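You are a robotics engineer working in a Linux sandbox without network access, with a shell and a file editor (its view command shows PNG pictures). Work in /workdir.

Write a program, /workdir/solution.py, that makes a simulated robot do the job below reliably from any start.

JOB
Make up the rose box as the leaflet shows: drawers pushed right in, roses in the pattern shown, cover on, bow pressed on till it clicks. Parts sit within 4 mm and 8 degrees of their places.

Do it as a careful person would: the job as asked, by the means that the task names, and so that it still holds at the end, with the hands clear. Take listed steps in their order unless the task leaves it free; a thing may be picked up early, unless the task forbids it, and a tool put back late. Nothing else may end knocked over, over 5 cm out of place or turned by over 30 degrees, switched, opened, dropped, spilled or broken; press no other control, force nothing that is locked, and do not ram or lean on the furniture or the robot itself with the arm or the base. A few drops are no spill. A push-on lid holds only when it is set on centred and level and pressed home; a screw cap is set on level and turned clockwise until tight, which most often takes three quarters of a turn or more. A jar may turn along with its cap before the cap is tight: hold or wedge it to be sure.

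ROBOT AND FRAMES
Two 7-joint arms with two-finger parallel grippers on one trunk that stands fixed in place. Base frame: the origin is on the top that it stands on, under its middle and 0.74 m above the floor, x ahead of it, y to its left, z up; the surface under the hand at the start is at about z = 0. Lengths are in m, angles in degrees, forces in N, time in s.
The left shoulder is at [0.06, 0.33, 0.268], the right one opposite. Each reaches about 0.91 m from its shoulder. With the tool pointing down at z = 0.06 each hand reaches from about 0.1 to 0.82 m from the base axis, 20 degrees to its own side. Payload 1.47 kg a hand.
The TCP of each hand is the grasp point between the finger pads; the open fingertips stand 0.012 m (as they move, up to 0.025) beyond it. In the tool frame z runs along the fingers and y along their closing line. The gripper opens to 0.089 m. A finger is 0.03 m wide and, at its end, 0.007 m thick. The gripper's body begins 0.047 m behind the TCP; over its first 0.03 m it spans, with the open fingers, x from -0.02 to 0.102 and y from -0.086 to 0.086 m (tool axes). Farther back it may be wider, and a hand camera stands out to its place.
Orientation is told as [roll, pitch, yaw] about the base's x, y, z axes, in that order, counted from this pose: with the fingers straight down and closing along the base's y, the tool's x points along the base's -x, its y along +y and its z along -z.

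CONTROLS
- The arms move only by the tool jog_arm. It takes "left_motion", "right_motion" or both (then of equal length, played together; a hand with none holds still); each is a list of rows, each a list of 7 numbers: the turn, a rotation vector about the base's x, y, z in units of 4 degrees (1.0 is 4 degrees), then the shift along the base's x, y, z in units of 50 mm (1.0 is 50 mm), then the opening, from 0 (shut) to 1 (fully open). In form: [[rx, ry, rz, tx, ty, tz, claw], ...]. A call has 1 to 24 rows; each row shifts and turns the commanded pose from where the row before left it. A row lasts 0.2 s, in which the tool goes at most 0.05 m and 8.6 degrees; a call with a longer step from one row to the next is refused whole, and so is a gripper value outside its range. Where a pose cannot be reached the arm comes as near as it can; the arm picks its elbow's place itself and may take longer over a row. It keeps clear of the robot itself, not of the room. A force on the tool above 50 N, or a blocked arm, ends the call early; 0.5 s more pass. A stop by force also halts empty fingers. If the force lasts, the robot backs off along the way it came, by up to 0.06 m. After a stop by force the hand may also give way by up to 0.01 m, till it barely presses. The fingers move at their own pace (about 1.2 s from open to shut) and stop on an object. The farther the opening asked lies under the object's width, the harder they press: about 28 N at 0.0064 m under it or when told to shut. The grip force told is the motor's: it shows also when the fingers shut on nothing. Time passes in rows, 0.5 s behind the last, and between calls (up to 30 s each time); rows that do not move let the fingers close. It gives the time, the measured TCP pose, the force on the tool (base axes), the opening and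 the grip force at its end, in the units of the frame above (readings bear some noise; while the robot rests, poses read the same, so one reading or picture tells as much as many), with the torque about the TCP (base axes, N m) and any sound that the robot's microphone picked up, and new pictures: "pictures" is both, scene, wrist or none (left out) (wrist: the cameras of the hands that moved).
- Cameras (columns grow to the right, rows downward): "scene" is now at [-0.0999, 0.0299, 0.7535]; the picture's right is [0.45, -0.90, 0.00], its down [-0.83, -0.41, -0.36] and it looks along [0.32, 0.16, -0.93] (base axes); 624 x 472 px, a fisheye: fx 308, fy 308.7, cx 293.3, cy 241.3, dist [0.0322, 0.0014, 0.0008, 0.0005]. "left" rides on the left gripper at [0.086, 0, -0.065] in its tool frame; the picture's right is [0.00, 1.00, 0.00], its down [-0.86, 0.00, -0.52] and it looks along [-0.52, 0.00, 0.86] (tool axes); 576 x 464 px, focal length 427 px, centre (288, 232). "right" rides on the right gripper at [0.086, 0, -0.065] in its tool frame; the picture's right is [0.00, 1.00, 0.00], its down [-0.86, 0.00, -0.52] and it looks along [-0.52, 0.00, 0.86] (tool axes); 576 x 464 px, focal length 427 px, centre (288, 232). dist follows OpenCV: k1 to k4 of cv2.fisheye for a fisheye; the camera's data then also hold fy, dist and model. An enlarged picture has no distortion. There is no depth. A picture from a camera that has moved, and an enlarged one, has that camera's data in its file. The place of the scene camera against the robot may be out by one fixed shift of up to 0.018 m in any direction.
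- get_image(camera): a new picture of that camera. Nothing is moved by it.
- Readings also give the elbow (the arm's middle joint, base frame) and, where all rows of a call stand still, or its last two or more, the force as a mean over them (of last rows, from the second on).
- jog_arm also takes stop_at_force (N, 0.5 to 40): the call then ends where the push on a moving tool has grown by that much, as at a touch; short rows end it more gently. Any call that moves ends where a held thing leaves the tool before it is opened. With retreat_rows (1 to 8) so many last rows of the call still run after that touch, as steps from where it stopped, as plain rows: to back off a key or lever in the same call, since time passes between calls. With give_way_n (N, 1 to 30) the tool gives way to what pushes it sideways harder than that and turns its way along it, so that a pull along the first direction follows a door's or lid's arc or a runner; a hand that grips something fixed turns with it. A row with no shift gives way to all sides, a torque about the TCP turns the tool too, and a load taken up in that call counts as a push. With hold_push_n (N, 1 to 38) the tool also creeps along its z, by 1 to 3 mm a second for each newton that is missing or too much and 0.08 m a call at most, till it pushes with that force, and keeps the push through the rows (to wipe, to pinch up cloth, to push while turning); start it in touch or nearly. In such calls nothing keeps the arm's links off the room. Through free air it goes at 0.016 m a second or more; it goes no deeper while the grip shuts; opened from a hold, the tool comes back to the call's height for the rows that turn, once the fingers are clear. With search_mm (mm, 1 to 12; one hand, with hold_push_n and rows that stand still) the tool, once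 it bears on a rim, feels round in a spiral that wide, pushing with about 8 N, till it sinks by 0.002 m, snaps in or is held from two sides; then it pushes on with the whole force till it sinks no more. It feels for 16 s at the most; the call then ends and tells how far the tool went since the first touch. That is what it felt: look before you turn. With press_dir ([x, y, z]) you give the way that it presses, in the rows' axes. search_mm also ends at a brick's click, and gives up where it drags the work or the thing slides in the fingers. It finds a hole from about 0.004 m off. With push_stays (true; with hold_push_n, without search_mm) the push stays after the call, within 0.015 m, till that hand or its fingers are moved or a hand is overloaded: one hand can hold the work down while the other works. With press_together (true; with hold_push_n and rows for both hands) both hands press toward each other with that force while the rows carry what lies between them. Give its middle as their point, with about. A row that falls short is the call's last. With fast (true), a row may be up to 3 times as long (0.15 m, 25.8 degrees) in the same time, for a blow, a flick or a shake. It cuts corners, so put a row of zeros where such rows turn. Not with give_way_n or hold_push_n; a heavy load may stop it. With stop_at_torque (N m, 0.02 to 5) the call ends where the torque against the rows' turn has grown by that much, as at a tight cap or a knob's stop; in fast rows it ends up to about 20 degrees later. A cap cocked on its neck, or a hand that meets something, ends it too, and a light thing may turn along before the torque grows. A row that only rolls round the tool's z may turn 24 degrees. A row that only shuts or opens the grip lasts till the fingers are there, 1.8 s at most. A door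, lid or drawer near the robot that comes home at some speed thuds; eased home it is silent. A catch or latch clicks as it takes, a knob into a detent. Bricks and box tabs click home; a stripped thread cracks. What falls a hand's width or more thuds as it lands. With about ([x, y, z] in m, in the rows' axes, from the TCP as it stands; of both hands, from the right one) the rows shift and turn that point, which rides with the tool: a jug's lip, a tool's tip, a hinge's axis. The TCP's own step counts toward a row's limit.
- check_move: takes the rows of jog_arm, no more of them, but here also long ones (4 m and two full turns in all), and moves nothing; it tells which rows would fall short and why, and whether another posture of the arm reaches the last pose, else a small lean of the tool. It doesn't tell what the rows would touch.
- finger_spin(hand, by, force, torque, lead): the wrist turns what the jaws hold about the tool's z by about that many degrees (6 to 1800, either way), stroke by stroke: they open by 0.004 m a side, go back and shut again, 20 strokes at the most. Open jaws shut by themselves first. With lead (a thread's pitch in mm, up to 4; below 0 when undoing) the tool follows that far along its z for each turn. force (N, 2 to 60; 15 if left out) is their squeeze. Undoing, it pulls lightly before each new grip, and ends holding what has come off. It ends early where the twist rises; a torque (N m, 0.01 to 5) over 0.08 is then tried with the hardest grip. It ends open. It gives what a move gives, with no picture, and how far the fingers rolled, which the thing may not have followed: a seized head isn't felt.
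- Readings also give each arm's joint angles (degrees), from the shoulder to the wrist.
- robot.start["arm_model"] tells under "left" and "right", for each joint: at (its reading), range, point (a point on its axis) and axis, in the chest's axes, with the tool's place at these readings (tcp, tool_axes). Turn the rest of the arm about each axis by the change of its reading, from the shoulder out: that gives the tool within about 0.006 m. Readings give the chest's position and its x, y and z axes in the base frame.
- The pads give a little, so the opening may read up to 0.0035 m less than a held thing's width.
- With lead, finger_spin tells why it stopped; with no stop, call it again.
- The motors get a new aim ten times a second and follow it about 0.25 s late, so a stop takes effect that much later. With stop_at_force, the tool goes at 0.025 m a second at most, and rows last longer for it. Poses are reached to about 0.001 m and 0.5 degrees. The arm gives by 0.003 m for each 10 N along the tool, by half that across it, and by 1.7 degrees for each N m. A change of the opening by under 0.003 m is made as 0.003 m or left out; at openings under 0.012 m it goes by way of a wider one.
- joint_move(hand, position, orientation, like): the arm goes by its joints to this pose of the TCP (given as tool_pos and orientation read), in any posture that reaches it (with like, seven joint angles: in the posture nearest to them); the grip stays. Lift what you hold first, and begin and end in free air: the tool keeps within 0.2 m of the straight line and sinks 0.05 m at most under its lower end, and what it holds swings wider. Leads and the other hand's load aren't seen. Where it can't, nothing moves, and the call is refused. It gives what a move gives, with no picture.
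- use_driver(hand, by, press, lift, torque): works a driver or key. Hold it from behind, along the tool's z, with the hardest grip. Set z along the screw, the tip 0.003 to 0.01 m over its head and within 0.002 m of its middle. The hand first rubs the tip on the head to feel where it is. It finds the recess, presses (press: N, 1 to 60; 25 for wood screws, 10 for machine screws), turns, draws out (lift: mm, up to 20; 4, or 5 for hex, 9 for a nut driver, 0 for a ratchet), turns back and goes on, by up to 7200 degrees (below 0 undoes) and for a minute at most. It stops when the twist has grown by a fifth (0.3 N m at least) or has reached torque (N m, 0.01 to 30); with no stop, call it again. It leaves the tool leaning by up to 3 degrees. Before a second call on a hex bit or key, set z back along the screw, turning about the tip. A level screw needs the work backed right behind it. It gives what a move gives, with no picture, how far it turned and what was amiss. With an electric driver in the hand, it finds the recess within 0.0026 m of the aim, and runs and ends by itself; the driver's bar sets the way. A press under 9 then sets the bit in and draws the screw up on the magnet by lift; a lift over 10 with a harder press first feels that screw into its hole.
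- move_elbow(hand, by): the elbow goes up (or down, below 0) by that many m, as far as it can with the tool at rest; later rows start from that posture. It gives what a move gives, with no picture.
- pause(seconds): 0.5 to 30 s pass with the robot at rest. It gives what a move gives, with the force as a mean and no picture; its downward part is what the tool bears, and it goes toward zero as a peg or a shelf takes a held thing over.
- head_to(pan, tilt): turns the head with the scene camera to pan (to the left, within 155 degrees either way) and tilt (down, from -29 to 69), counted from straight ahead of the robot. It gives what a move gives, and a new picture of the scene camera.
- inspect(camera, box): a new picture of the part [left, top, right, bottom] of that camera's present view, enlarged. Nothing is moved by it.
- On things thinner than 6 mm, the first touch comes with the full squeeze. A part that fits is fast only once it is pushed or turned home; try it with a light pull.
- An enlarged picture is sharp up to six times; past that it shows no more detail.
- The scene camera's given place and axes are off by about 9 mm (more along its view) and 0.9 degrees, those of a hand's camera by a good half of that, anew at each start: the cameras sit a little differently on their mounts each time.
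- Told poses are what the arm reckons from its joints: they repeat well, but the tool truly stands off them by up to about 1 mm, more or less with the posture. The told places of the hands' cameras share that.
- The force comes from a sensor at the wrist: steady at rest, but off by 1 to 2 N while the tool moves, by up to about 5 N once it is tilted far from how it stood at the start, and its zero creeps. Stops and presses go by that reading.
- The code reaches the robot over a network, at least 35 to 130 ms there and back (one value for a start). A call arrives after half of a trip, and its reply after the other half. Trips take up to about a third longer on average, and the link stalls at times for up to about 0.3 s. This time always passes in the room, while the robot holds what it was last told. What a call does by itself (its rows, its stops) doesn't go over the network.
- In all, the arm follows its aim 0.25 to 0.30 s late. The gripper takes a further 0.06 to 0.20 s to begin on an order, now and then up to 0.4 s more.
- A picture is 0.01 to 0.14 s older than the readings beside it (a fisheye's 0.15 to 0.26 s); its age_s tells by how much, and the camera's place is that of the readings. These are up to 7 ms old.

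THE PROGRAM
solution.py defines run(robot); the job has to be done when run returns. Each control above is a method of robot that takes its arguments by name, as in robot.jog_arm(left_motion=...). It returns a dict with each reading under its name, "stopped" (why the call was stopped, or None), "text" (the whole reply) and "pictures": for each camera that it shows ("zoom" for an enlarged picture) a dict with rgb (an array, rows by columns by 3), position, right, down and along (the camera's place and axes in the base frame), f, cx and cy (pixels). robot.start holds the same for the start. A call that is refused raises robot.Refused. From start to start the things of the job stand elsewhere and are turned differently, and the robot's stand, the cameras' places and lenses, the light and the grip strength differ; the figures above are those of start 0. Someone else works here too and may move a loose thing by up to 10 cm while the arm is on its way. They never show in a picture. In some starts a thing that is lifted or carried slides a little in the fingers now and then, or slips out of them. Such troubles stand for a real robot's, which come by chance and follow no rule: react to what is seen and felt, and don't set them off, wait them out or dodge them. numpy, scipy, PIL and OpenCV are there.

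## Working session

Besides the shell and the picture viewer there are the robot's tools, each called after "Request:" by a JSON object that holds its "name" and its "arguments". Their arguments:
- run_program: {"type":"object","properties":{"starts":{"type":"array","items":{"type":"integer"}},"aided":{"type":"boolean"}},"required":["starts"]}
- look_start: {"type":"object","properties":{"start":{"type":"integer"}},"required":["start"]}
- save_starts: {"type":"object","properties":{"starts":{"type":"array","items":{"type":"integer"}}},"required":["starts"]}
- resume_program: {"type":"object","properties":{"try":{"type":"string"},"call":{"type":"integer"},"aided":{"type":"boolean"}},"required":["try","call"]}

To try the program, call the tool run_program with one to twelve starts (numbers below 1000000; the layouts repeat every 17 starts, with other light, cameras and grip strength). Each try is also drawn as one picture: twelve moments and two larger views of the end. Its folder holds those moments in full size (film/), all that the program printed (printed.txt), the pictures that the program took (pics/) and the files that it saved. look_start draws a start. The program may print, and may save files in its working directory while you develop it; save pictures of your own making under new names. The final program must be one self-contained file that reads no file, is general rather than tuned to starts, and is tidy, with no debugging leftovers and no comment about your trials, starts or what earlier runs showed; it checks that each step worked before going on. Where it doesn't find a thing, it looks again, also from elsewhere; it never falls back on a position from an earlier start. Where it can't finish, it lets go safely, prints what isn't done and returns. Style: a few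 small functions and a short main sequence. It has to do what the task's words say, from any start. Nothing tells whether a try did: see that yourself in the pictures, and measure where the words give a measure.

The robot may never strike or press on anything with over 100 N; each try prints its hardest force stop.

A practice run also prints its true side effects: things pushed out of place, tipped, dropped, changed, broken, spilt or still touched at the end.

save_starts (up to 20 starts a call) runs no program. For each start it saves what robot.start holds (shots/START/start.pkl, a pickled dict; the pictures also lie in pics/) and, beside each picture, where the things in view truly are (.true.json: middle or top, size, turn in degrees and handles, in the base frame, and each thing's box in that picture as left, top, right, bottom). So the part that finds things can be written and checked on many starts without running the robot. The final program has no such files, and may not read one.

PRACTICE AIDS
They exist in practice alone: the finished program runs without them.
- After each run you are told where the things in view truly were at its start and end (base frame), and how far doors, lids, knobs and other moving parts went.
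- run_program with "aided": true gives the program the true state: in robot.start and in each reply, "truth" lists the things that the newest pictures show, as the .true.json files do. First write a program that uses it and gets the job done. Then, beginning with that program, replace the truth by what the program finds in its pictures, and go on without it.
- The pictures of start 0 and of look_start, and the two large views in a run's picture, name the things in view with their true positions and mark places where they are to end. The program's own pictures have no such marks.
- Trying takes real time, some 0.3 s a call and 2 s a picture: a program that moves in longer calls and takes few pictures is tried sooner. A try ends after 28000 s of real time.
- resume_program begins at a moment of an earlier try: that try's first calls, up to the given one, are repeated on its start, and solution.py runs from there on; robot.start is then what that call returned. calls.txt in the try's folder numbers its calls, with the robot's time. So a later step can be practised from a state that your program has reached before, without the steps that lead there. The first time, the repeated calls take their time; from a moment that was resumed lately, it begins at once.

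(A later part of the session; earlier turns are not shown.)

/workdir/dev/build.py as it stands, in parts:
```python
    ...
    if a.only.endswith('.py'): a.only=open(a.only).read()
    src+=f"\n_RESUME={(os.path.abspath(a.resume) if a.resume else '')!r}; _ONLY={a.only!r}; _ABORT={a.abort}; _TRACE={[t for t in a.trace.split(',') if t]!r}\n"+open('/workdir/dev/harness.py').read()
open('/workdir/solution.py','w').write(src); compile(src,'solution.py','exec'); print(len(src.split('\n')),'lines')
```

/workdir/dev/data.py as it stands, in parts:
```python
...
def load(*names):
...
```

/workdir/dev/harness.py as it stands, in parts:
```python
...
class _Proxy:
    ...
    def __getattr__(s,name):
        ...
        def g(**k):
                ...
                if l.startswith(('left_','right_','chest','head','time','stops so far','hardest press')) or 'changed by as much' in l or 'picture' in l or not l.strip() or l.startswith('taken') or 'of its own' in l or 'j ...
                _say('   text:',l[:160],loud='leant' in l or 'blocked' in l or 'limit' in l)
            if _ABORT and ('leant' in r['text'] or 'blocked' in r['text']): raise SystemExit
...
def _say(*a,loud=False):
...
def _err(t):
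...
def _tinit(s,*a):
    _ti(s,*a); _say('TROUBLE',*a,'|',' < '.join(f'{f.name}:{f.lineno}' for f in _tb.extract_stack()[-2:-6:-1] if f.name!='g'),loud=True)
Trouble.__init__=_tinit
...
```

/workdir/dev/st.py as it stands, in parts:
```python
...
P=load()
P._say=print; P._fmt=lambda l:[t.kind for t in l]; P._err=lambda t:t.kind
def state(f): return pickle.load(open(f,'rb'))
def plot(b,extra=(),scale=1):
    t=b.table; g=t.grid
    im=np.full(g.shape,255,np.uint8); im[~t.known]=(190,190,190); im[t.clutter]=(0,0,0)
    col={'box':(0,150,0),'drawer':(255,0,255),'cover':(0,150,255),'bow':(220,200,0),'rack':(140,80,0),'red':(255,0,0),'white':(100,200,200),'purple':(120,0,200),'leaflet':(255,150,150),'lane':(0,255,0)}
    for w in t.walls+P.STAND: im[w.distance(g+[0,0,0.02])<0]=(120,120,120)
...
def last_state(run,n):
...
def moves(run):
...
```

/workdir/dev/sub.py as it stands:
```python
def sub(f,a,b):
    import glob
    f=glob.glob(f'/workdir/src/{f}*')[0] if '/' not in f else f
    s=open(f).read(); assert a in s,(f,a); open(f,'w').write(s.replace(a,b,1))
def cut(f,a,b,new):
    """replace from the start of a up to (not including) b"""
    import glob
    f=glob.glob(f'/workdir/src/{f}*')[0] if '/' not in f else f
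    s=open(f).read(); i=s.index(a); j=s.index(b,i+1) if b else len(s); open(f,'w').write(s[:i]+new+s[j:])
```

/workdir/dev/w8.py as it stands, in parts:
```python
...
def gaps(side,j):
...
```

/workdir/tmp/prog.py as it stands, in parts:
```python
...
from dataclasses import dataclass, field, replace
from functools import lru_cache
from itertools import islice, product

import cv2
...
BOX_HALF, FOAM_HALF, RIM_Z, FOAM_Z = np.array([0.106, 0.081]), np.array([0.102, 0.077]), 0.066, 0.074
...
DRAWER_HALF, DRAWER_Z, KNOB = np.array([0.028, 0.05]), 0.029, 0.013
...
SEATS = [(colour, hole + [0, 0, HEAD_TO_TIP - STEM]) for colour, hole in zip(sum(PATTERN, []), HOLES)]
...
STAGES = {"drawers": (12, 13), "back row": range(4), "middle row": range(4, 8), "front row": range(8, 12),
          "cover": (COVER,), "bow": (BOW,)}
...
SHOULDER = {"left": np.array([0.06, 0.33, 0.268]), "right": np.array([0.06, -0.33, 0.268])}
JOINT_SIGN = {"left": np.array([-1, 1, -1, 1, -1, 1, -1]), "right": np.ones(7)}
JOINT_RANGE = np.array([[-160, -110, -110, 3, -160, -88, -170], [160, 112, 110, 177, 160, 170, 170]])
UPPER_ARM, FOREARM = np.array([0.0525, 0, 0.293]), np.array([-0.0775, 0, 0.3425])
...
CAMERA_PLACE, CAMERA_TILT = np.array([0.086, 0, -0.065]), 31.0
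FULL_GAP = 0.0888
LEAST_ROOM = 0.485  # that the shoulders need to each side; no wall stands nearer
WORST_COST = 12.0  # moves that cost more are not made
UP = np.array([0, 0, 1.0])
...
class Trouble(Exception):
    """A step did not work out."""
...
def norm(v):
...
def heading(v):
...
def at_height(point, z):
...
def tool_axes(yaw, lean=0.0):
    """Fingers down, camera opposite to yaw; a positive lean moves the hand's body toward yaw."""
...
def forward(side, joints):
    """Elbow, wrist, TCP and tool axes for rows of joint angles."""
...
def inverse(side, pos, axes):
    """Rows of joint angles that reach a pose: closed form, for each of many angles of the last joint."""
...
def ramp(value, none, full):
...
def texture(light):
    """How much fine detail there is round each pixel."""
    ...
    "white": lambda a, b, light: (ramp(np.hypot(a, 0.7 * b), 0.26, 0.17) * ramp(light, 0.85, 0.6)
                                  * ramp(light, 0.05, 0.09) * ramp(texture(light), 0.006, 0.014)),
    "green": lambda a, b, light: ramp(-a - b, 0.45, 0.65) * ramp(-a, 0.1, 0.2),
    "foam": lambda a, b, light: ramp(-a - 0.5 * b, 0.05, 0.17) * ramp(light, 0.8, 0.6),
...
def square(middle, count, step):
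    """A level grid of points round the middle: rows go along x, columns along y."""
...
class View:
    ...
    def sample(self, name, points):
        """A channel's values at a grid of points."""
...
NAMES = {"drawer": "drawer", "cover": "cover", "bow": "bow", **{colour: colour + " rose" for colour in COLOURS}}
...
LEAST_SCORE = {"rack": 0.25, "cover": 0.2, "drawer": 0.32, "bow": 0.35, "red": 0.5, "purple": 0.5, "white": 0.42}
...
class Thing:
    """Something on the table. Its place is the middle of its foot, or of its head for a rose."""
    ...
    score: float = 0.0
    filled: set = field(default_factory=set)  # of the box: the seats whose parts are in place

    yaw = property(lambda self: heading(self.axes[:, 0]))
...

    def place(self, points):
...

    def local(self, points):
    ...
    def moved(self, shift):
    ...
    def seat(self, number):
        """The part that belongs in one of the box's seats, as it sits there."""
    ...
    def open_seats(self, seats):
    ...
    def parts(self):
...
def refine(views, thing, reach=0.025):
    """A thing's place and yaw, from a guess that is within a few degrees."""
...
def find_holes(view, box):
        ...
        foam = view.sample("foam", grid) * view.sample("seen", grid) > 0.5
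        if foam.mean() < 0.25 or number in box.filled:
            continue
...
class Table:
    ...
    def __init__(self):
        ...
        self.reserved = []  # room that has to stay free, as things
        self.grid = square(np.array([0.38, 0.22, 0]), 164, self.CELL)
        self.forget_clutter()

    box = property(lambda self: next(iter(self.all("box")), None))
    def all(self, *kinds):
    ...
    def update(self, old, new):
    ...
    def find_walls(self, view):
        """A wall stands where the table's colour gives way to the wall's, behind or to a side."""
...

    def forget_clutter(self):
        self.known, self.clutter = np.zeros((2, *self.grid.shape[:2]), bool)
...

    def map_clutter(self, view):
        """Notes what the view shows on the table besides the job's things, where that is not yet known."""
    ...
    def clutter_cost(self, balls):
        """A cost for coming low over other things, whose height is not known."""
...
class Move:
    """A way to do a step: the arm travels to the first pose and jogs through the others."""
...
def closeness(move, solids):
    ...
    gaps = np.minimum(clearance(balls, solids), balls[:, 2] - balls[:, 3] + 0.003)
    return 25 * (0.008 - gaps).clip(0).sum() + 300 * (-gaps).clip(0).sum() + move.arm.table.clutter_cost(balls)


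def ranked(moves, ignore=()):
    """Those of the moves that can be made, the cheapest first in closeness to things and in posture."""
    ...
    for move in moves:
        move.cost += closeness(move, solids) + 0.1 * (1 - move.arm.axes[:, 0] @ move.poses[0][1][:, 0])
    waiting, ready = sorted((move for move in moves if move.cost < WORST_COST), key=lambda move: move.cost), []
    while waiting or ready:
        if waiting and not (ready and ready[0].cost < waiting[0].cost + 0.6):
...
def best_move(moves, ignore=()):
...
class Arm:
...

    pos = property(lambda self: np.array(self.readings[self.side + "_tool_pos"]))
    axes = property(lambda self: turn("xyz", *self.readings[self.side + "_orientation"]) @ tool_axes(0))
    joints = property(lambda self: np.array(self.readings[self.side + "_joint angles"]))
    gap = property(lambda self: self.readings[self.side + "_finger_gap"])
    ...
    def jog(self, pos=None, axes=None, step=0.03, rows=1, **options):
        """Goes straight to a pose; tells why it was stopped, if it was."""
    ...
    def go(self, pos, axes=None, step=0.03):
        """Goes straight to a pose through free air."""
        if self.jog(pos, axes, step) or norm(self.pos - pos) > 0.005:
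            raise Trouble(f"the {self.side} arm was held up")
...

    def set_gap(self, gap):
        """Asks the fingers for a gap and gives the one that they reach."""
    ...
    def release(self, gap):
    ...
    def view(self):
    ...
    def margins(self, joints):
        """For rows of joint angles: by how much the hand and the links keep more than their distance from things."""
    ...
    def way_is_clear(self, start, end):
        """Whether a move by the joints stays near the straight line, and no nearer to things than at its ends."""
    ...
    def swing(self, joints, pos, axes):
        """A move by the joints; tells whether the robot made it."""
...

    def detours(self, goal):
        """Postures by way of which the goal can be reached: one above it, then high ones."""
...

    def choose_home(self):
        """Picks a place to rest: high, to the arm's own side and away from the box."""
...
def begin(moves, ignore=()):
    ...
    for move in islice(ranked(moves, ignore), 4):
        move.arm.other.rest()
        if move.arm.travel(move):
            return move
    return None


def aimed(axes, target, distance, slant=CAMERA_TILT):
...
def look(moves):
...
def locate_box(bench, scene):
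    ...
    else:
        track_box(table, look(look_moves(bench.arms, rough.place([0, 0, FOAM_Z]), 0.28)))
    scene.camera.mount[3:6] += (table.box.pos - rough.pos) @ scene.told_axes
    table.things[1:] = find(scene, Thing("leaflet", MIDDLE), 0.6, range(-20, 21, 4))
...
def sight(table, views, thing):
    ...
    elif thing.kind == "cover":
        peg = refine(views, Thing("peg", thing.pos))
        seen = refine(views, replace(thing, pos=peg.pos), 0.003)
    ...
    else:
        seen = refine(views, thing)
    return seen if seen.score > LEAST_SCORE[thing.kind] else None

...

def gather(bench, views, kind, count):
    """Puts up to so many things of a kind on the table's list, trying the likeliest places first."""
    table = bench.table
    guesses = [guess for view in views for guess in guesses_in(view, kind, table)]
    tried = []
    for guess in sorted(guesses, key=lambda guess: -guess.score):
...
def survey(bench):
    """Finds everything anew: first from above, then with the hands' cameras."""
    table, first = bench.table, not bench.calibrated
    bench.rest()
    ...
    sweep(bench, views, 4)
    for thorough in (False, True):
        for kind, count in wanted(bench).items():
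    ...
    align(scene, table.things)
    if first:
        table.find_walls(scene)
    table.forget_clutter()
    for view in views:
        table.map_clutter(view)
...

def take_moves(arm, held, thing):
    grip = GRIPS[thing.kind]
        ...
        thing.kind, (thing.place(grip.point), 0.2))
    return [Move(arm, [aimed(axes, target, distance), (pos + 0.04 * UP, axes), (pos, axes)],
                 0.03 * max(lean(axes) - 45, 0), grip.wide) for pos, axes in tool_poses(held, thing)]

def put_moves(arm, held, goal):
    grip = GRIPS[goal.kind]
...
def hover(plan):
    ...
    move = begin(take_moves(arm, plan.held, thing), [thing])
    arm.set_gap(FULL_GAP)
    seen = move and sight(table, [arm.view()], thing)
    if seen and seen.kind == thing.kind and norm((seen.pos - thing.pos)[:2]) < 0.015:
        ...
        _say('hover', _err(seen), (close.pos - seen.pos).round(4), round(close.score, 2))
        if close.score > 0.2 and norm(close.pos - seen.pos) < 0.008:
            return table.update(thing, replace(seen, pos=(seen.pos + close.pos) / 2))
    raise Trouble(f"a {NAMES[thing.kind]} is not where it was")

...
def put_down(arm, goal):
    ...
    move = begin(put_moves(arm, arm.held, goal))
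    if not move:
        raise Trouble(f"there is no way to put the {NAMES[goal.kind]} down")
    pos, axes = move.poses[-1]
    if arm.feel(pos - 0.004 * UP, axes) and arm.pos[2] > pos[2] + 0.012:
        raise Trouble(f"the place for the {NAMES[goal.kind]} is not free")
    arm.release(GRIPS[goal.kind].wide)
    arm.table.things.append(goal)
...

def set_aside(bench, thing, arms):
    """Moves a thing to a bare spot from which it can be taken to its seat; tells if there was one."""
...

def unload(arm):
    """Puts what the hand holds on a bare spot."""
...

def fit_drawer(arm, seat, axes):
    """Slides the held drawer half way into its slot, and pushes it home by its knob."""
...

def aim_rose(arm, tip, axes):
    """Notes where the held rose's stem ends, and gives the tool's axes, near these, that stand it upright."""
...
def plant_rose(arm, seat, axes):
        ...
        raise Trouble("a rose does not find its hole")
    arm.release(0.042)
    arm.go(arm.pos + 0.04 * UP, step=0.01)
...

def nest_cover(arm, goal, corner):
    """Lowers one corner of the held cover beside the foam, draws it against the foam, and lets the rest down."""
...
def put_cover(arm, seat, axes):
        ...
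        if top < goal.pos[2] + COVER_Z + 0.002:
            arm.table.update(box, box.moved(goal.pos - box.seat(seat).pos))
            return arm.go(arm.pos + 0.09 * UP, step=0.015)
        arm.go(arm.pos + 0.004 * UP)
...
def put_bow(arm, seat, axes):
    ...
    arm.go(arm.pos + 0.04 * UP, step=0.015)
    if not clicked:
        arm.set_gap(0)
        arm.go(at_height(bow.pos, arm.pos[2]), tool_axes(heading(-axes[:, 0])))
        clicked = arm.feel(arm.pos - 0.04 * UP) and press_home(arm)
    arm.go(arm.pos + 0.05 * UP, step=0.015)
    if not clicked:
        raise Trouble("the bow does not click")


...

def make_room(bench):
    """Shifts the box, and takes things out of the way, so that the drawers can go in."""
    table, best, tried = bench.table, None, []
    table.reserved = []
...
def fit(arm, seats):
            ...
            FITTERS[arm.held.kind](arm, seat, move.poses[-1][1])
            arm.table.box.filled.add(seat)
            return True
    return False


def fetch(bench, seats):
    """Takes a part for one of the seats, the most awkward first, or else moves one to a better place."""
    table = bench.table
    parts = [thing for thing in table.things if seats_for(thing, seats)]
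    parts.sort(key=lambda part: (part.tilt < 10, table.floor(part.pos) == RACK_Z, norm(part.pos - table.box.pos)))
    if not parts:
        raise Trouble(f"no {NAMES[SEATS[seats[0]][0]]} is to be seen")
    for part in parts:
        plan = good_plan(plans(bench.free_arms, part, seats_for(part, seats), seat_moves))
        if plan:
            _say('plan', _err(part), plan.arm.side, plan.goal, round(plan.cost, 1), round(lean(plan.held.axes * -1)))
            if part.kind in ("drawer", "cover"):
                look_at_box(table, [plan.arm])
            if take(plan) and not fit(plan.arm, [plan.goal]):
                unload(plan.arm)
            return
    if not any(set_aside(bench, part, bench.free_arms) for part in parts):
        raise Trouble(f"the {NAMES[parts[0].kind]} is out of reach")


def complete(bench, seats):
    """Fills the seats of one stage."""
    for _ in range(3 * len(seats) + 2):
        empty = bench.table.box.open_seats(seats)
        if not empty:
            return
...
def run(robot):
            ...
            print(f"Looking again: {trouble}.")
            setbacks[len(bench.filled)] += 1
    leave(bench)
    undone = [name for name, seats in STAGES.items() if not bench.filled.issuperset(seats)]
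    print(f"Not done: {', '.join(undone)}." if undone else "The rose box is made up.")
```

View /workdir/tmp/a.png

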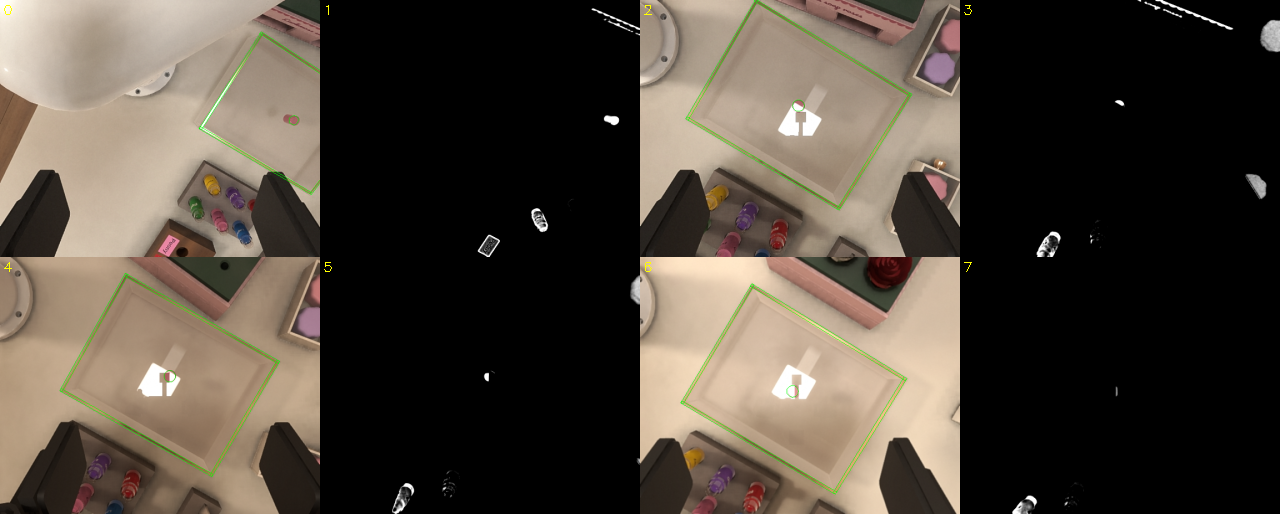

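```bash
cd /workdir/dev && cat > ed.py <<'EOF'
from sub import *
sub('00','from functools import lru_cache\n','from functools import lru_cache\nfrom heapq import heappop, heappush\n')
sub('00','JOINT_RANGE = np.array([[-160, -110, -110, 3, -160, -88, -170], [160, 112, 110, 177, 160, 170, 170]])',
 'JOINT_RANGE = np.array([[-135, -100, -105, 3, -110, -45, -170], [135, 112, 105, 177, 110, 165, 170]])  # as used')
sub('00','WORST_COST = 12.0','WORST_COST = 9.0')
# ---- arm
cut('20','    return 25 * (0.008 - gaps)','def ranked','''    cost = 25 * (0.008 - gaps).clip(0).sum() + 300 * (-gaps).clip(0).sum() + move.arm.table.clutter_cost(balls)
    return cost if gaps.min() > -0.003 else np.inf


def likeness(move, other):
    """Whether two moves end in much the same pose of the same arm."""
    (pos, axes), (other_pos, other_axes) = move.poses[-1], other.poses[-1]
    return move.arm is other.arm and norm(pos - other_pos) < 0.02 and abs(axes - other_axes).max() < 0.4


''')
sub('20','''@ move.poses[0][1][:, 0])
''','''@ move.poses[0][1][:, 0])
        move.cost += 2.5 * sum(likeness(move, failed) for failed in move.arm.table.failed)
''')
sub('17','''        self.grid = square(np.array([0.38, 0.22, 0]), 164, self.CELL)
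        self.forget_clutter()
''','''        self.move, self.failed = None, []  # the move that was begun last, and those that did not work out
        self.grid = square(np.array([0.38, 0.22, 0]), 164, self.CELL)
        self.known, self.clutter = np.zeros((2, *self.grid.shape[:2]), bool)
        self.to_clutter = self.to_unknown = np.ones(self.known.shape)
''')
cut('17','    def forget_clutter','    def map_clutter','')
cut('20','''        if self.jog(pos, axes, step) or norm''','    def set_gap','''        for _ in range(2):
            if self.jog(pos, axes, step):
                break
            if norm(self.pos - pos) < 0.004:
                return
        raise Trouble(f"the {self.side} arm was held up")

    def feel(self, pos, axes=None, force=3.0, step=0.005):
        """Goes slowly toward a pose; tells whether it touched something, which takes two stops at one place."""
        for attempt in range(4):
            before = self.pos
            if not self.jog(pos, axes, step, stop_at_force=force):
                return False
            if "blocked" in self.readings["stopped"]:
                raise Trouble(f"the {self.side} arm was held up")
            if norm(self.pos - pos) < 0.008 or attempt and norm(self.pos - before) < 0.003:
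                break
        return True

''')
cut('20','    def detours','    def choose_home','''    def vias(self, goal):
        """Postures that may lead round things: above here and above the goal, high ones, and some in between."""
        vias, ends = [], np.array([self.joints, goal])
        for joints, pos, axes in zip(ends, *forward(self.side, ends)[2:]):
            above = inverse(self.side, pos + 0.1 * UP, axes)
            vias += list(above[np.argsort(norm(above - joints))[:1]])
        turns = [heading(pos - SHOULDER[self.side]) * JOINT_SIGN[self.side][0] for pos in forward(self.side, ends)[2]]
        for (lean, bend), base, roll in product(((-15, 110), (5, 75)), (np.mean(turns), *turns, 0), ends[:, 6]):
            vias.append([base, lean, 0, bend, 0, 180 - lean - bend, roll])
        between = np.linspace(*ends, 60) + np.random.default_rng(0).normal([0, -5, 0, -15, 0, 15, 0], 18, (60, 7))
        vias = np.vstack([vias, between.clip(*JOINT_RANGE)])
        return vias[(self.margins(vias).T >= self.margins(ends).min(1).clip(None, 0)).all(1)]

    def route(self, goals, barred):
        """The postures along a short and clear way to one of the goals, none of them barred; empty if there is none."""
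        nodes = np.vstack([self.joints, goals, self.vias(goals[0])])
        lengths = norm((nodes[:, None] - nodes[None]) * [1, 1, 1, 1, 1, 1, 0.4]) + 40
        ahead = np.r_[0, 3 * np.arange(len(goals)), lengths[len(goals) + 1:, 1:len(goals) + 1].min(1)]
        done = {i for i, node in enumerate(nodes) if i and any(abs(node - posture).max() < 3 for posture in barred)}
        queue, checks = [(0.0, [0])], 0
        while queue and checks < 500:
            cost, way = heappop(queue)
            last = way[-1]
            if last in done:
                continue
            checks += 1
            if last == 0 or self.way_is_clear(*nodes[way[-2:]]):
                if 0 < last <= len(goals):
                    return list(nodes[way[1:]])
                done.add(last)
                for node in set(range(len(nodes))) - done:
                    heappush(queue, (cost - ahead[last] + lengths[last, node] + ahead[node], way + [node]))
        return []

    def travel(self, move):
        """Takes the arm through free air to the first pose of a move; tells whether it got there."""
        barred = []
        while len(barred) < 4:
            way = self.route(move.postures, barred)
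            poses = [[part[0] for part in forward(self.side, via)[2:]] for via in way[:-1]] + move.poses[:1]
            refused = next((joints for joints, pose in zip(way, poses) if not self.swing(joints, *pose)), None)
            if refused is None:
                return bool(way)
            barred.append(refused)
        return False

    def rise(self, height):
        if self.pos[2] < height - 0.002:
            self.jog(at_height(self.pos, height), step=0.01, stop_at_force=15)

''')
sub('20','[:40:3]','[:18:3]')
sub('20','''        move.arm.other.rest()
        if move.arm.travel(move):
            return move
''','''        move.arm.other.rest()
        move.arm.table.move = move
        if move.arm.travel(move):
            return move
        move.arm.table.failed.append(move)
''')
# ---- pictures
sub('15','''ramp(light, 0.05, 0.09) * ramp(texture(light), 0.006, 0.014)),''','''ramp(light, 0.05, 0.09) * ramp(texture(light), 0.006, 0.014)
                                  * ramp(-a - 0.5 * b, 0.15, 0.07)),''')
sub('16','''    filled: set = field(default_factory=set)  # of the box: the seats whose parts are in place
''','''    filled: set = field(default_factory=set)  # of the box: the seats that have their parts
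    ajar: dict = field(default_factory=dict)  # of the box: by how much drawers still stand out of their seats
''')
sub('16','if foam.mean() < 0.25 or number in box.filled:','if foam.mean() < 0.25:')
# ---- survey
cut('30','''        peg = refine(views, Thing("peg", thing.pos))''','    else:\n        seen = refine(views, thing)','''        peg = refine(views, Thing("peg", thing.pos))  # unless a lamp's glare hides it
        seen = refine(views, thing) if peg.score < 0.6 else refine(views, replace(thing, pos=peg.pos), 0.003)
''')
sub('30','''        track_box(table, look(look_moves(bench.arms, rough.place([0, 0, FOAM_Z]), 0.28)))
''','''        box, holes = track_box(table, look(look_moves(bench.arms, rough.place([0, 0, FOAM_Z]), 0.28)))
        box.filled.difference_update(holes)
''')
sub('30','''def gather(bench, views, kind, count):
    """Puts up to so many things of a kind on the table's list, trying the likeliest places first."""
    table = bench.table
    guesses = [guess for view in views for guess in guesses_in(view, kind, table)]
''','''def gather(bench, views, kind, count, earlier):
    """Puts up to so many things of a kind on the table's list, trying the likeliest places first."""
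    table = bench.table
    guesses = [guess for view in views for guess in guesses_in(view, kind, table)]
    guesses += [replace(thing, score=LEAST_SCORE[kind]) for thing in earlier if thing.kind == kind]
''')
cut('30','    table, first = bench.table, not','    for thorough','''    table, earlier, first = bench.table, bench.table.things, not bench.table.known.any()
    bench.rest()
    scene = bench.scene()
    locate_box(bench, scene)
    views, more = [scene], []
    sweep(bench, views, 4 * first)
''')
sub('30','gather(bench, views, kind, count)\n    align','gather(bench, views, kind, count, earlier)\n    align')
sub('30','''    if first:
        table.find_walls(scene)
    table.forget_clutter()
''','''    if first:
        table.find_walls(scene)
''')
# ---- handling
cut('40','    return [Move(arm, [aimed(axes, target, distance)','def put_moves','''    return [Move(arm, [aimed(looking_down(axes), target, distance), (pos + 0.04 * UP, axes), (pos, axes)],
                 0.03 * max(lean(axes) - 45, 0), grip.wide) for pos, axes in tool_poses(held, thing)]


''')
sub('40','def take_moves(','''def looking_down(axes):
    """The tool's axes, or upright ones if its camera would look along the table."""
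    return axes if axes[2, 0] > -0.1 else tool_axes(heading(-axes[:, 0]))


def take_moves(''')
cut('40','    arm.set_gap(FULL_GAP)\n    seen = move','        swivel','''    if not move:
        raise Trouble(f"there is no way to a {NAMES[thing.kind]}")
    arm.set_gap(FULL_GAP)
    seen = sight(table, [arm.view()], thing)
    if seen and seen.kind == thing.kind and norm((seen.pos - thing.pos)[:2]) < 0.015:
''')
cut('40','        if close.score > 0.2 and','    raise Trouble(f"a {NAMES','''        if close.score > 0.2 and norm(close.pos - seen.pos) < 0.008:
            return table.update(thing, seen.moved((close.pos - seen.pos) * (0.5 if axes[2, 0] > -0.3 else 0)))
''')
# ---- fitting
cut('50','def fit_drawer(','def aim_rose','''def note_drawer(table, arms, seat, knob):
    """Looks at the box, and notes by how much a drawer whose knob ends at a point stands out of its seat."""
    box = look_at_box(table, arms)
    across, along, _ = box.seat(seat).local(knob) + [0, DRAWER_HALF[1] + KNOB, 0]
    _say('drawer out', round(-along, 4), round(across, 4))
    box.ajar[seat] = -along
    if abs(across) > 0.015 or -along > 0.09:
        box.filled.remove(seat)
        del box.ajar[seat]
        raise Trouble("a drawer has missed its slot")


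def fit_drawer(arm, seat, axes):
    """Slides the held drawer half way into its slot."""
    box = check_box(arm, arm.view())
    home, axes = tool_pose(arm.held, box.seat(seat))
    out = -box.axes[:, 1]
    arm.go(home + LANE * out + 0.08 * UP, axes)
    arm.feel(home + LANE * out - 0.012 * UP, axes)
    home = at_height(home, arm.pos[2] + 0.004) if abs(arm.pos[2] + 0.004 - home[2]) < 0.007 else None
    if home is None:
        raise Trouble("the drawer does not come down on the table")
    arm.go(home + LANE * out, axes)
    if arm.feel(home + LET_GO * out, axes, force=8):
        arm.feel(home + LANE * out, axes, force=8)
        raise Trouble("the drawer jams")
    box.filled.add(seat)
    box.ajar[seat] = LET_GO
    drawer = arm.release(0.067)
    arm.go(arm.pos + 0.11 * UP, step=0.015)
    arm.set_gap(FULL_GAP)
    note_drawer(arm.table, [arm], seat, drawer.place([0, -DRAWER_HALF[1] - KNOB, 0]))


def push_moves(arms, box, seat):
    """Moves that bring shut fingers down behind the knob of a drawer and push it home."""
    out = -box.axes[:, 1]
    end = at_height(box.seat(seat).place([0, -DRAWER_HALF[1] - KNOB - FINGER_HALF, 0]), 0.012)
    start = end + (box.ajar[seat] + 0.012) * out
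    for arm, side, nod in product(arms, (90, -90), (0, 12, -12, 24, -24)):
        axes = tool_axes(box.yaw + side, nod)
        yield Move(arm, [(tip - 0.022 * axes[:, 2], axes) for tip in (start + 0.12 * UP, start, end)], 0.05 * abs(nod), 0)


def push_drawer(table, arms, seat):
    """Pushes a drawer by its knob until the box slides along with it."""
    for attempt in range(3):
        move = begin(push_moves(arms, table.box, seat))
        if not move:
            raise Trouble("there is no way to push a drawer in")
        arm, out, (above, axes), (start, _), (end, _) = move.arm, -table.box.axes[:, 1], *move.poses
        arm.set_gap(0)
        arm.go(start + 0.075 * UP, axes)
        if arm.feel(start, axes):
            raise Trouble("something stands behind a drawer")
        arm.feel(end - 0.006 * out, axes, force=10, step=0.004)
        knob = arm.pos + 0.022 * axes[:, 2] - FINGER_HALF * out
        arm.go(arm.pos + 0.015 * out, step=0.01)
        arm.go(at_height(arm.pos, above[2]))
        arm.set_gap(FULL_GAP)
        note_drawer(table, [arm], seat, knob)
        if table.box.ajar[seat] < 0.0025 + 0.0005 * attempt:
            del table.box.ajar[seat]
            return
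    raise Trouble("a drawer does not go right in")


''')
sub('00','FULL_GAP = 0.0888\n','FULL_GAP, FINGER_HALF = 0.0888, 0.015\n')
cut('50','    arm.release(0.042)','def nest_cover','''    box.filled.add(seat)
    arm.release(0.042)
    arm.go(arm.pos + 0.04 * UP, step=0.01)
    arm.go(*sighting)
    foam = arm.view().sample("foam", square(box.seat(seat).pos, 5, 0.002)).mean()
    _say('planted', round(foam, 2))
    if foam > 0.4:
        box.filled.remove(seat)
        raise Trouble("a rose does not stand in its hole")


''')
sub('50','''            arm.table.update(box, box.moved(goal.pos - box.seat(seat).pos))
''','''            arm.table.update(box, box.moved(goal.pos - box.seat(seat).pos)).filled.add(seat)
''')
sub('50','''    arm.go(arm.pos + 0.05 * UP, step=0.015)
    if not clicked:
        raise Trouble("the bow does not click")
''','''    if not clicked:
        raise Trouble("the bow does not click")
    box.filled.add(seat)
    arm.go(arm.pos + 0.05 * UP, step=0.015)
''')
sub('90','''            arm.table.box.filled.add(seat)
''','')
cut('90','''    for part in parts:
        plan =''','def complete','''    for part in parts:
        plan = good_plan(plans(bench.free_arms, part, seats_for(part, seats), seat_moves))
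        if plan and plan.cost > 7 and set_aside(bench, part, bench.free_arms, plan.cost):
            return
        if plan:
            _say('plan', _err(part), plan.arm.side, plan.goal, round(plan.cost, 1), round(lean(plan.held.axes * -1)))
            if part.kind in ("drawer", "cover"):
                look_at_box(table, [plan.arm])
            if take(plan) and not fit(plan.arm, [plan.goal]):
                unload(plan.arm)
            return
    if not any(set_aside(bench, part, bench.free_arms) for part in parts):
        raise Trouble(f"the {NAMES[parts[0].kind]} is out of reach")


''')
sub('90','''        empty = bench.table.box.open_seats(seats)
''','''        for seat in list(bench.table.box.ajar):
            push_drawer(bench.table, bench.free_arms, seat)
        empty = bench.table.box.open_seats(seats)
''')
sub('90','''        make_room(bench)
        complete(bench, STAGES["drawers"])
''','''        make_room(bench)
    complete(bench, STAGES["drawers"])
''')
sub('90','''            setbacks[len(bench.filled)] += 1
''','''            setbacks[len(bench.filled)] += 1
            bench.table.failed += [bench.table.move] if bench.table.move else []
''')
cut('40','def set_aside','def unload','''def set_aside(bench, thing, arms, worst=np.inf):
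    """Moves a thing to a bare spot from which it can be taken to its seat; tells if it could, at less than a cost."""
    table = bench.table
    seats = [number for number in table.box.open_seats(range(len(SEATS))) if SEATS[number][0] == thing.kind][:1]
    for spot in islice(spots(table, thing, at_height(thing.pos + table.box.pos, 0) / 2), 24):
        plan = good_plan(plans(arms, thing, [spot], put_moves))
        onward = plan and good_plan(plans(bench.arms, spot, seats, seat_moves, [thing]), 4)
        if plan and (table.reserved and worst == np.inf or onward and plan.cost + onward.cost < worst + 1):
            _say('set aside', _err(thing), plan.arm.side, spot.pos.round(2), round(plan.cost, 1), onward and round(onward.cost, 1))
            if take(plan):
                put_down(plan.arm, spot)
            return True
    return False


''')
EOF
python3 ed.py; sed -n 1,16p lay.py | cut -c1-200; grep -h "stopped" ../runs/027_start1/log.txt | sed 's/.*text://' | sort | uniq -c | sort -rn | head -5 | cut -c1-150; python3 - <<'EOF'
import sys; sys.path.insert(0,'/workdir/dev')
from st import *
print({m['r']['stopped'][:70] for m in moves('027_start1') if m['r']['stopped']})
EOF
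```

```text
import json,glob,numpy as np,cv2,pickle
def things(s):
    T={}
    out=[]
    for c in ('scene','left','right'):
        for a in json.load(open(f'shots/{s}/pics/000_{c}.true.json'))['things']:
            k=(a['name'],tuple(a['centre']))
            if k not in T: T[k]=1; out.append(a)
    return out
if __name__=='__main__':
    res=0.0028
    ims=[]
    for s in range(17):
        im=np.full((int(0.8/res),int(1.3/res),3),255,np.uint8)
        P=lambda x,y:(int((0.75-y)/res),int((0.72-x)/res))
        for c,r in (((0.06,0.33),0.065),((0.06,-0.33),0.065),((0,0),0.07)): cv2.circle(im,P(*c),int(r/res),(120,120,120),-1)
     15  stopped in row 3 (left hand): the arm was blocked (forearm on something outside); the commanded pose is now the measured one
     13  stopped in row 2 (left hand): the arm was blocked (forearm on something outside); the commanded pose is now the measured one
      3  stopped in row 4 (left hand): the arm was blocked (forearm on something outside); the commanded pose is now the measured one
      2  stopped in row 6 (left hand): the arm was blocked (forearm on something outside); the commanded pose is now the measured one
      1  stopped in row 2 (left hand): the held thing left the tool; the commanded pose is now the measured one
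{'stopped in row 11 (left hand): the force on the tool changed by as muc', 'stopped in row 6 (left hand): the arm was blocked (forearm on somethin', 'stopped in row 6 (left hand): the force on the tool changed by as much', 'stopped in row 2 (left hand): the arm was blocked (forearm on somethin', 'stopped in row 18 (left hand): the force on the tool changed by as muc', 'stopped in row 2 (left hand): the held thing left the tool; the comman', 'stopped in row 18 (right hand): the force on the tool changed by as mu', 'stopped in row 4 (left hand): the arm was blocked (forearm on somethin', 'stopped in row 8 (left hand): the force on the tool changed by as much', 'stopped in row 3 (left hand): the arm was blocked (forearm on somethin', 'stopped in row 19 (left hand): the force on the tool changed by as muc'}
```

```bash
cd /workdir/dev && python3 - <<'EOF'
s=open('st.py').read()
s=s.replace("def state(f): return pickle.load(open(f,'rb'))","""def state(f):
    b=pickle.load(open(f,'rb'))
    for k,v in dict(move=None,failed=[]).items(): b.table.__dict__.setdefault(k,v)
    for t in b.table.things+b.table.reserved+[a.held for a in b.arms if a.held]: t.__dict__.setdefault('ajar',{})
    return b""")
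open('st.py','w').write(s)
EOF
cat > pl.py <<'EOF'
"""pl.py run n: cost of the best plan for each part, and the route to it from rest"""
from st import *
import time
def report(b):
    t=b.table
    for a in b.arms:
        a.choose_home(); j=a.home.postures[0]; pos,ax=[p[0] for p in P.forward(a.side,j)[2:]]
        a.readings.update({a.side+'_joint angles':j,a.side+'_tool_pos':pos,a.side+'_orientation':P.Rotation.from_matrix(ax@P.tool_axes(0)).as_euler('xyz',degrees=True)})
    out=[]
    for th in t.things:
        if th.kind not in P.NAMES: continue
        t0=time.time(); seats=P.seats_for(th,range(16))
        p=P.good_plan(P.plans(b.arms,th,seats[-1:],P.seat_moves))
        if not p: out.append(f'{th.kind}{th.pos[:2].round(2)}t{th.tilt:.0f}:NONE {time.time()-t0:.0f}s'); continue
        m=P.best_move(P.take_moves(p.arm,p.held,th),[th]); w=p.arm.route(m.postures,[])
        if p.cost>3 or len(w)!=1 or time.time()-t0>3: out.append(f'{th.kind}{th.pos[:2].round(2)}t{th.tilt:.0f}:{p.arm.side[0]}{p.cost:.1f}/{len(w)} {time.time()-t0:.0f}s')
    print(' | '.join(out))
if __name__=='__main__':
    for a in sys.argv[1:]:
        run,n=a.split(':'); print(run,end=' '); report(last_state(run,int(n)))
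EOF
python3 pl.py 027_start0:207 027_start9:343 027_start1:155 027_start3:70 026_start2:59
```

```text
027_start0 white[0.17 0.15]t0:r2.2/2 1s | white[0.22 0.15]t0:r1.2/2 1s | red[0.24 0.37]t80:l5.3/1 0s
027_start9 red[0.12 0.21]t0:r2.9/2 2s | white[0.52 0.17]t168:NONE 0s
027_start1 red[0.05 0.17]t0:r3.3/3 4s | white[0.19 0.17]t0:r2.1/2 2s
027_start3 
026_start2 drawer[ 0.53 -0.35]t0:r4.4/1 0s | red[0.19 0.19]t0:r2.3/2 3s | white[0.18 0.14]t0:r1.7/2 1s
```

```bash
cd /workdir && python3 - <<'EOF'
s=open('dev/harness.py').read()
s=s.replace("loud='leant' in l or 'blocked' in l or 'limit' in l)","loud='leant' in l or 'limit' in l)")
s=s.replace("' < '.join(f'{f.name}:{f.lineno}' for f in _tb.extract_stack()[-2:-6:-1] if f.name!='g'),loud=True)","' < '.join(f'{f.name}:{f.lineno}' for f in _tb.extract_stack()[-2:-6:-1] if f.name!='g'))")
open('dev/harness.py','w').write(s)
EOF
python3 dev/build.py --abort
```

```text
2031 lines
```

Request:
{"name": "run_program", "arguments": {"starts": [0,1,9,5], "aided": true}}

```text
start 0: the program ran to its end; ended at 299 s after 148 calls; force stops 0; side effects: rb rose6 is still touched; pressed on wallx+ with the arm or base; picture: runs/028_start0/film.png
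truly, at the start (base frame, m): rose box middle [0.251, -0.096, 0.037], turned 9.0 degrees; soap drawer middle [0.429, -0.133, 0.015], turned -175.0 degrees; soap drawer middle [0.508, -0.317, 0.015], turned -174.0 degrees; soap rose middle [0.392, 0.299, 0.031], turned 35.0 degrees; soap rose middle [0.34, 0.134, 0.038], turned -95.0 degrees; soap rose middle [0.335, 0.076, 0.038], turned -95.0 degrees; soap rose middle [0.288, 0.197, 0.038], turned -95.0 degrees; soap rose middle [0.283, 0.14, 0.038], turned -95.0 degrees; soap rose middle [0.277, 0.082, 0.038], turned -95.0 degrees; soap rose middle [0.225, 0.145, 0.038], turned -95.0 degrees; soap rose middle [0.219, 0.087, 0.038], turned -95.0 degrees; soap rose middle [0.306, 0.283, 0.031], turned -19.0 degrees; soap rose middle [0.167, 0.15, 0.038], turned -95.0 degrees; soap rose middle [0.162, 0.093, 0.038], turned -95.0 degrees; clear cover middle [0.302, -0.296, 0.037], turned -1.0 degrees; dotted bow middle [0.438, 0.062, 0.015], turned 39.0 degrees
truly, at the end (base frame, m): rose box middle [0.249, -0.086, 0.037], turned 9.0 degrees; soap rose middle [0.503, 0.402, 0.016], turned 100.0 degrees; soap rose middle [0.34, 0.134, 0.038], turned -95.0 degrees; soap rose middle [0.335, 0.076, 0.038], turned -95.0 degrees; soap rose middle [0.288, 0.197, 0.038], turned -95.0 degrees; soap rose middle [0.283, 0.14, 0.038], turned -95.0 degrees; soap rose middle [0.277, 0.082, 0.038], turned -95.0 degrees; soap rose middle [0.241, 0.383, 0.105], turned -13.0 degrees; soap rose middle [0.225, 0.145, 0.038], turned -95.0 degrees; soap rose middle [0.219, 0.087, 0.038], turned -95.0 degrees; soap rose middle [0.384, 0.283, 0.031], turned -156.0 degrees; soap rose middle [0.167, 0.15, 0.038], turned -95.0 degrees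; soap rose middle [0.162, 0.093, 0.038], turned -95.0 degrees; clear cover middle [0.13, -0.549, 0.037], turned -90.0 degrees; dotted bow middle [0.438, 0.062, 0.015], turned 39.0 degrees; rose carrier middle [0.254, 0.142, 0.017], turned -95.0 degrees
[148]    text: the left forearm leant on something, up to 177 N
[148] END real 240s cpu 30s

start 1: the program ran to its end; ended at 765 s after 483 calls; force stops 0; side effects: none; picture: runs/028_start1/film.png
truly, at the start (base frame, m): rose box middle [0.255, -0.076, 0.037], turned 147.0 degrees; soap drawer middle [0.451, -0.103, 0.015], turned 165.0 degrees; soap drawer middle [0.522, -0.332, 0.015], turned 170.0 degrees; soap rose middle [0.448, 0.314, 0.031], turned -12.0 degrees; soap rose middle [0.446, 0.165, 0.038], turned -89.0 degrees; soap rose middle [0.447, 0.107, 0.038], turned -89.0 degrees; soap rose middle [0.388, 0.222, 0.038], turned -89.0 degrees; soap rose middle [0.388, 0.164, 0.038], turned -89.0 degrees; soap rose middle [0.389, 0.106, 0.038], turned -89.0 degrees; soap rose middle [0.33, 0.221, 0.038], turned -89.0 degrees; soap rose middle [0.33, 0.163, 0.038], turned -89.0 degrees; soap rose middle [0.331, 0.105, 0.038], turned -89.0 degrees; soap rose middle [0.053, 0.168, 0.031], turned -18.0 degrees; soap rose middle [0.19, 0.168, 0.031], turned 110.0 degrees; soap rose middle [0.273, 0.105, 0.038], turned -89.0 degrees; clear cover middle [0.322, -0.302, 0.037], turned 0.0 degrees
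truly, at the end (base frame, m): rose box middle [0.261, -0.074, 0.037], turned 149.0 degrees; soap rose middle [0.3, -0.156, 0.078], turned -57.0 degrees; soap rose middle [0.266, -0.019, 0.078], turned -45.0 degrees; soap rose middle [0.223, 0.007, 0.078], turned -90.0 degrees; soap rose middle [0.309, -0.044, 0.078], turned -76.0 degrees; soap rose middle [0.198, -0.036, 0.078], turned -91.0 degrees; soap rose middle [0.352, -0.07, 0.078], turned -60.0 degrees; soap rose middle [0.24, -0.062, 0.078], turned -136.0 degrees; soap rose middle [0.326, -0.113, 0.078], turned -105.0 degrees; soap rose middle [0.283, -0.088, 0.078], turned -61.0 degrees; soap rose middle [0.171, -0.079, 0.078], turned 27.0 degrees; soap rose middle [0.257, -0.13, 0.078], turned 110.0 degrees; soap rose middle [0.214, -0.104, 0.078], turned -110.0 degrees; clear cover middle [0.263, -0.074, 0.103], turned -31.0 degrees; dotted bow middle [0.263, -0.074, 0.135], turned -97.0 degrees; tester bar middle [0.3, -0.715, 0.017], turned -90.0 degrees
Looking again: a cover is not where it was.
The rose box is made up.
[483] END real 653s cpu 58s

start 9: the program ran to its end; ended at 500 s after 301 calls; force stops 1, the hardest at 63 N; side effects: none; picture: runs/028_start9/film.png
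truly, at the start (base frame, m): rose box middle [0.286, -0.088, 0.037], turned 84.0 degrees; soap drawer middle [0.458, -0.119, 0.015], turned -171.0 degrees; soap drawer middle [0.551, -0.321, 0.015], turned 100.0 degrees; soap rose middle [0.486, 0.287, 0.031], turned 158.0 degrees; soap rose middle [0.517, 0.165, 0.031], turned -137.0 degrees; soap rose middle [0.422, 0.095, 0.038], turned -90.0 degrees; soap rose middle [0.378, 0.279, 0.031], turned 10.0 degrees; soap rose middle [0.364, 0.153, 0.038], turned -90.0 degrees; soap rose middle [0.364, 0.095, 0.038], turned -90.0 degrees; soap rose middle [0.283, 0.334, 0.031], turned -121.0 degrees; soap rose middle [0.306, 0.153, 0.038], turned -90.0 degrees; soap rose middle [0.306, 0.095, 0.038], turned -90.0 degrees; soap rose middle [0.116, 0.207, 0.031], turned 33.0 degrees; soap rose middle [0.248, 0.153, 0.038], turned -90.0 degrees; soap rose middle [0.248, 0.095, 0.038], turned -90.0 degrees; clear cover middle [0.335, -0.303, 0.037], turned 0.0 degrees
truly, at the end (base frame, m): rose box middle [0.274, -0.086, 0.037], turned 84.0 degrees; soap rose middle [0.486, 0.287, 0.031], turned 158.0 degrees; soap rose middle [0.517, 0.165, 0.031], turned -137.0 degrees; soap rose middle [0.422, 0.095, 0.038], turned -90.0 degrees; soap rose middle [0.216, -0.156, 0.078], turned -1.0 degrees; soap rose middle [0.364, 0.153, 0.038], turned -90.0 degrees; soap rose middle [0.364, 0.095, 0.038], turned -90.0 degrees; soap rose middle [0.283, 0.334, 0.031], turned -121.0 degrees; soap rose middle [0.307, 0.153, 0.038], turned -90.0 degrees; soap rose middle [0.306, 0.095, 0.038], turned -90.0 degrees; soap rose middle [0.232, -0.007, 0.078], turned -18.0 degrees; soap rose middle [0.248, 0.153, 0.038], turned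 -90.0 degrees; soap rose middle [0.226, -0.056, 0.078], turned -81.0 degrees; clear cover middle [0.335, -0.303, 0.037], turned 0.0 degrees; dotted bow middle [0.15, 0.093, 0.015], turned -81.0 degrees
Looking again: the right hand has lost hold of the drawer.
Looking again: the fingers met something above a white rose.
[301]    text: the right wrist leant on something, up to 26 N
[301]    text: stopped (right hand): the force on the tool passed its limit at 63 N (the readings are from after the stop) (hand on the robot's body); the commanded pose is no
[301] END real 399s cpu 52s

start 5: the program ran to its end; ended at 799 s after 504 calls; force stops 0; side effects: none; picture: runs/028_start5/film.png
truly, at the start (base frame, m): rose box middle [0.28, 0.317, 0.037], turned -92.0 degrees; soap drawer middle [0.416, 0.139, 0.015], turned 176.0 degrees; soap drawer middle [0.557, 0.073, 0.015], turned -163.0 degrees; soap rose middle [0.497, 0.608, 0.031], turned 95.0 degrees; soap rose middle [0.408, 0.561, 0.038], turned -89.0 degrees; soap rose middle [0.283, 0.692, 0.031], turned -22.0 degrees; soap rose middle [0.35, 0.561, 0.038], turned -89.0 degrees; soap rose middle [0.35, 0.475, 0.038], turned -73.0 degrees; soap rose middle [0.291, 0.618, 0.038], turned -89.0 degrees; soap rose middle [0.292, 0.56, 0.038], turned -89.0 degrees; soap rose middle [0.293, 0.502, 0.038], turned -89.0 degrees; soap rose middle [0.077, 0.597, 0.031], turned 57.0 degrees; soap rose middle [0.234, 0.559, 0.038], turned -89.0 degrees; soap rose middle [0.15, 0.476, 0.031], turned 2.0 degrees; clear cover middle [0.25, 0.086, 0.037], turned 1.0 degrees; dotted bow middle [0.438, 0.364, 0.015], turned -89.0 degrees
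truly, at the end (base frame, m): rose box middle [0.288, 0.324, 0.037], turned -92.0 degrees; soap drawer middle [0.251, 0.375, 0.019], turned -92.0 degrees; soap drawer middle [0.248, 0.275, 0.019], turned -92.0 degrees; soap rose middle [0.287, 0.299, 0.078], turned 135.0 degrees; soap rose middle [0.238, 0.3, 0.078], turned -48.0 degrees; soap rose middle [0.241, 0.401, 0.078], turned -105.0 degrees; soap rose middle [0.239, 0.35, 0.078], turned 23.0 degrees; soap rose middle [0.291, 0.399, 0.078], turned -105.0 degrees; soap rose middle [0.337, 0.297, 0.078], turned -80.0 degrees; soap rose middle [0.341, 0.397, 0.078], turned -88.0 degrees; soap rose middle [0.339, 0.347, 0.078], turned -91.0 degrees; soap rose middle [0.289, 0.349, 0.078], turned -58.0 degrees; soap rose middle [0.336, 0.247, 0.078], turned 55.0 degrees; soap rose middle [0.286, 0.249, 0.078], turned -91.0 degrees; soap rose middle [0.236, 0.25, 0.078], turned -15.0 degrees; clear cover middle [0.289, 0.323, 0.103], turned 88.0 degrees
Looking again: the left arm was held up.
The rose box is made up.
[504] END real 796s cpu 62s
```

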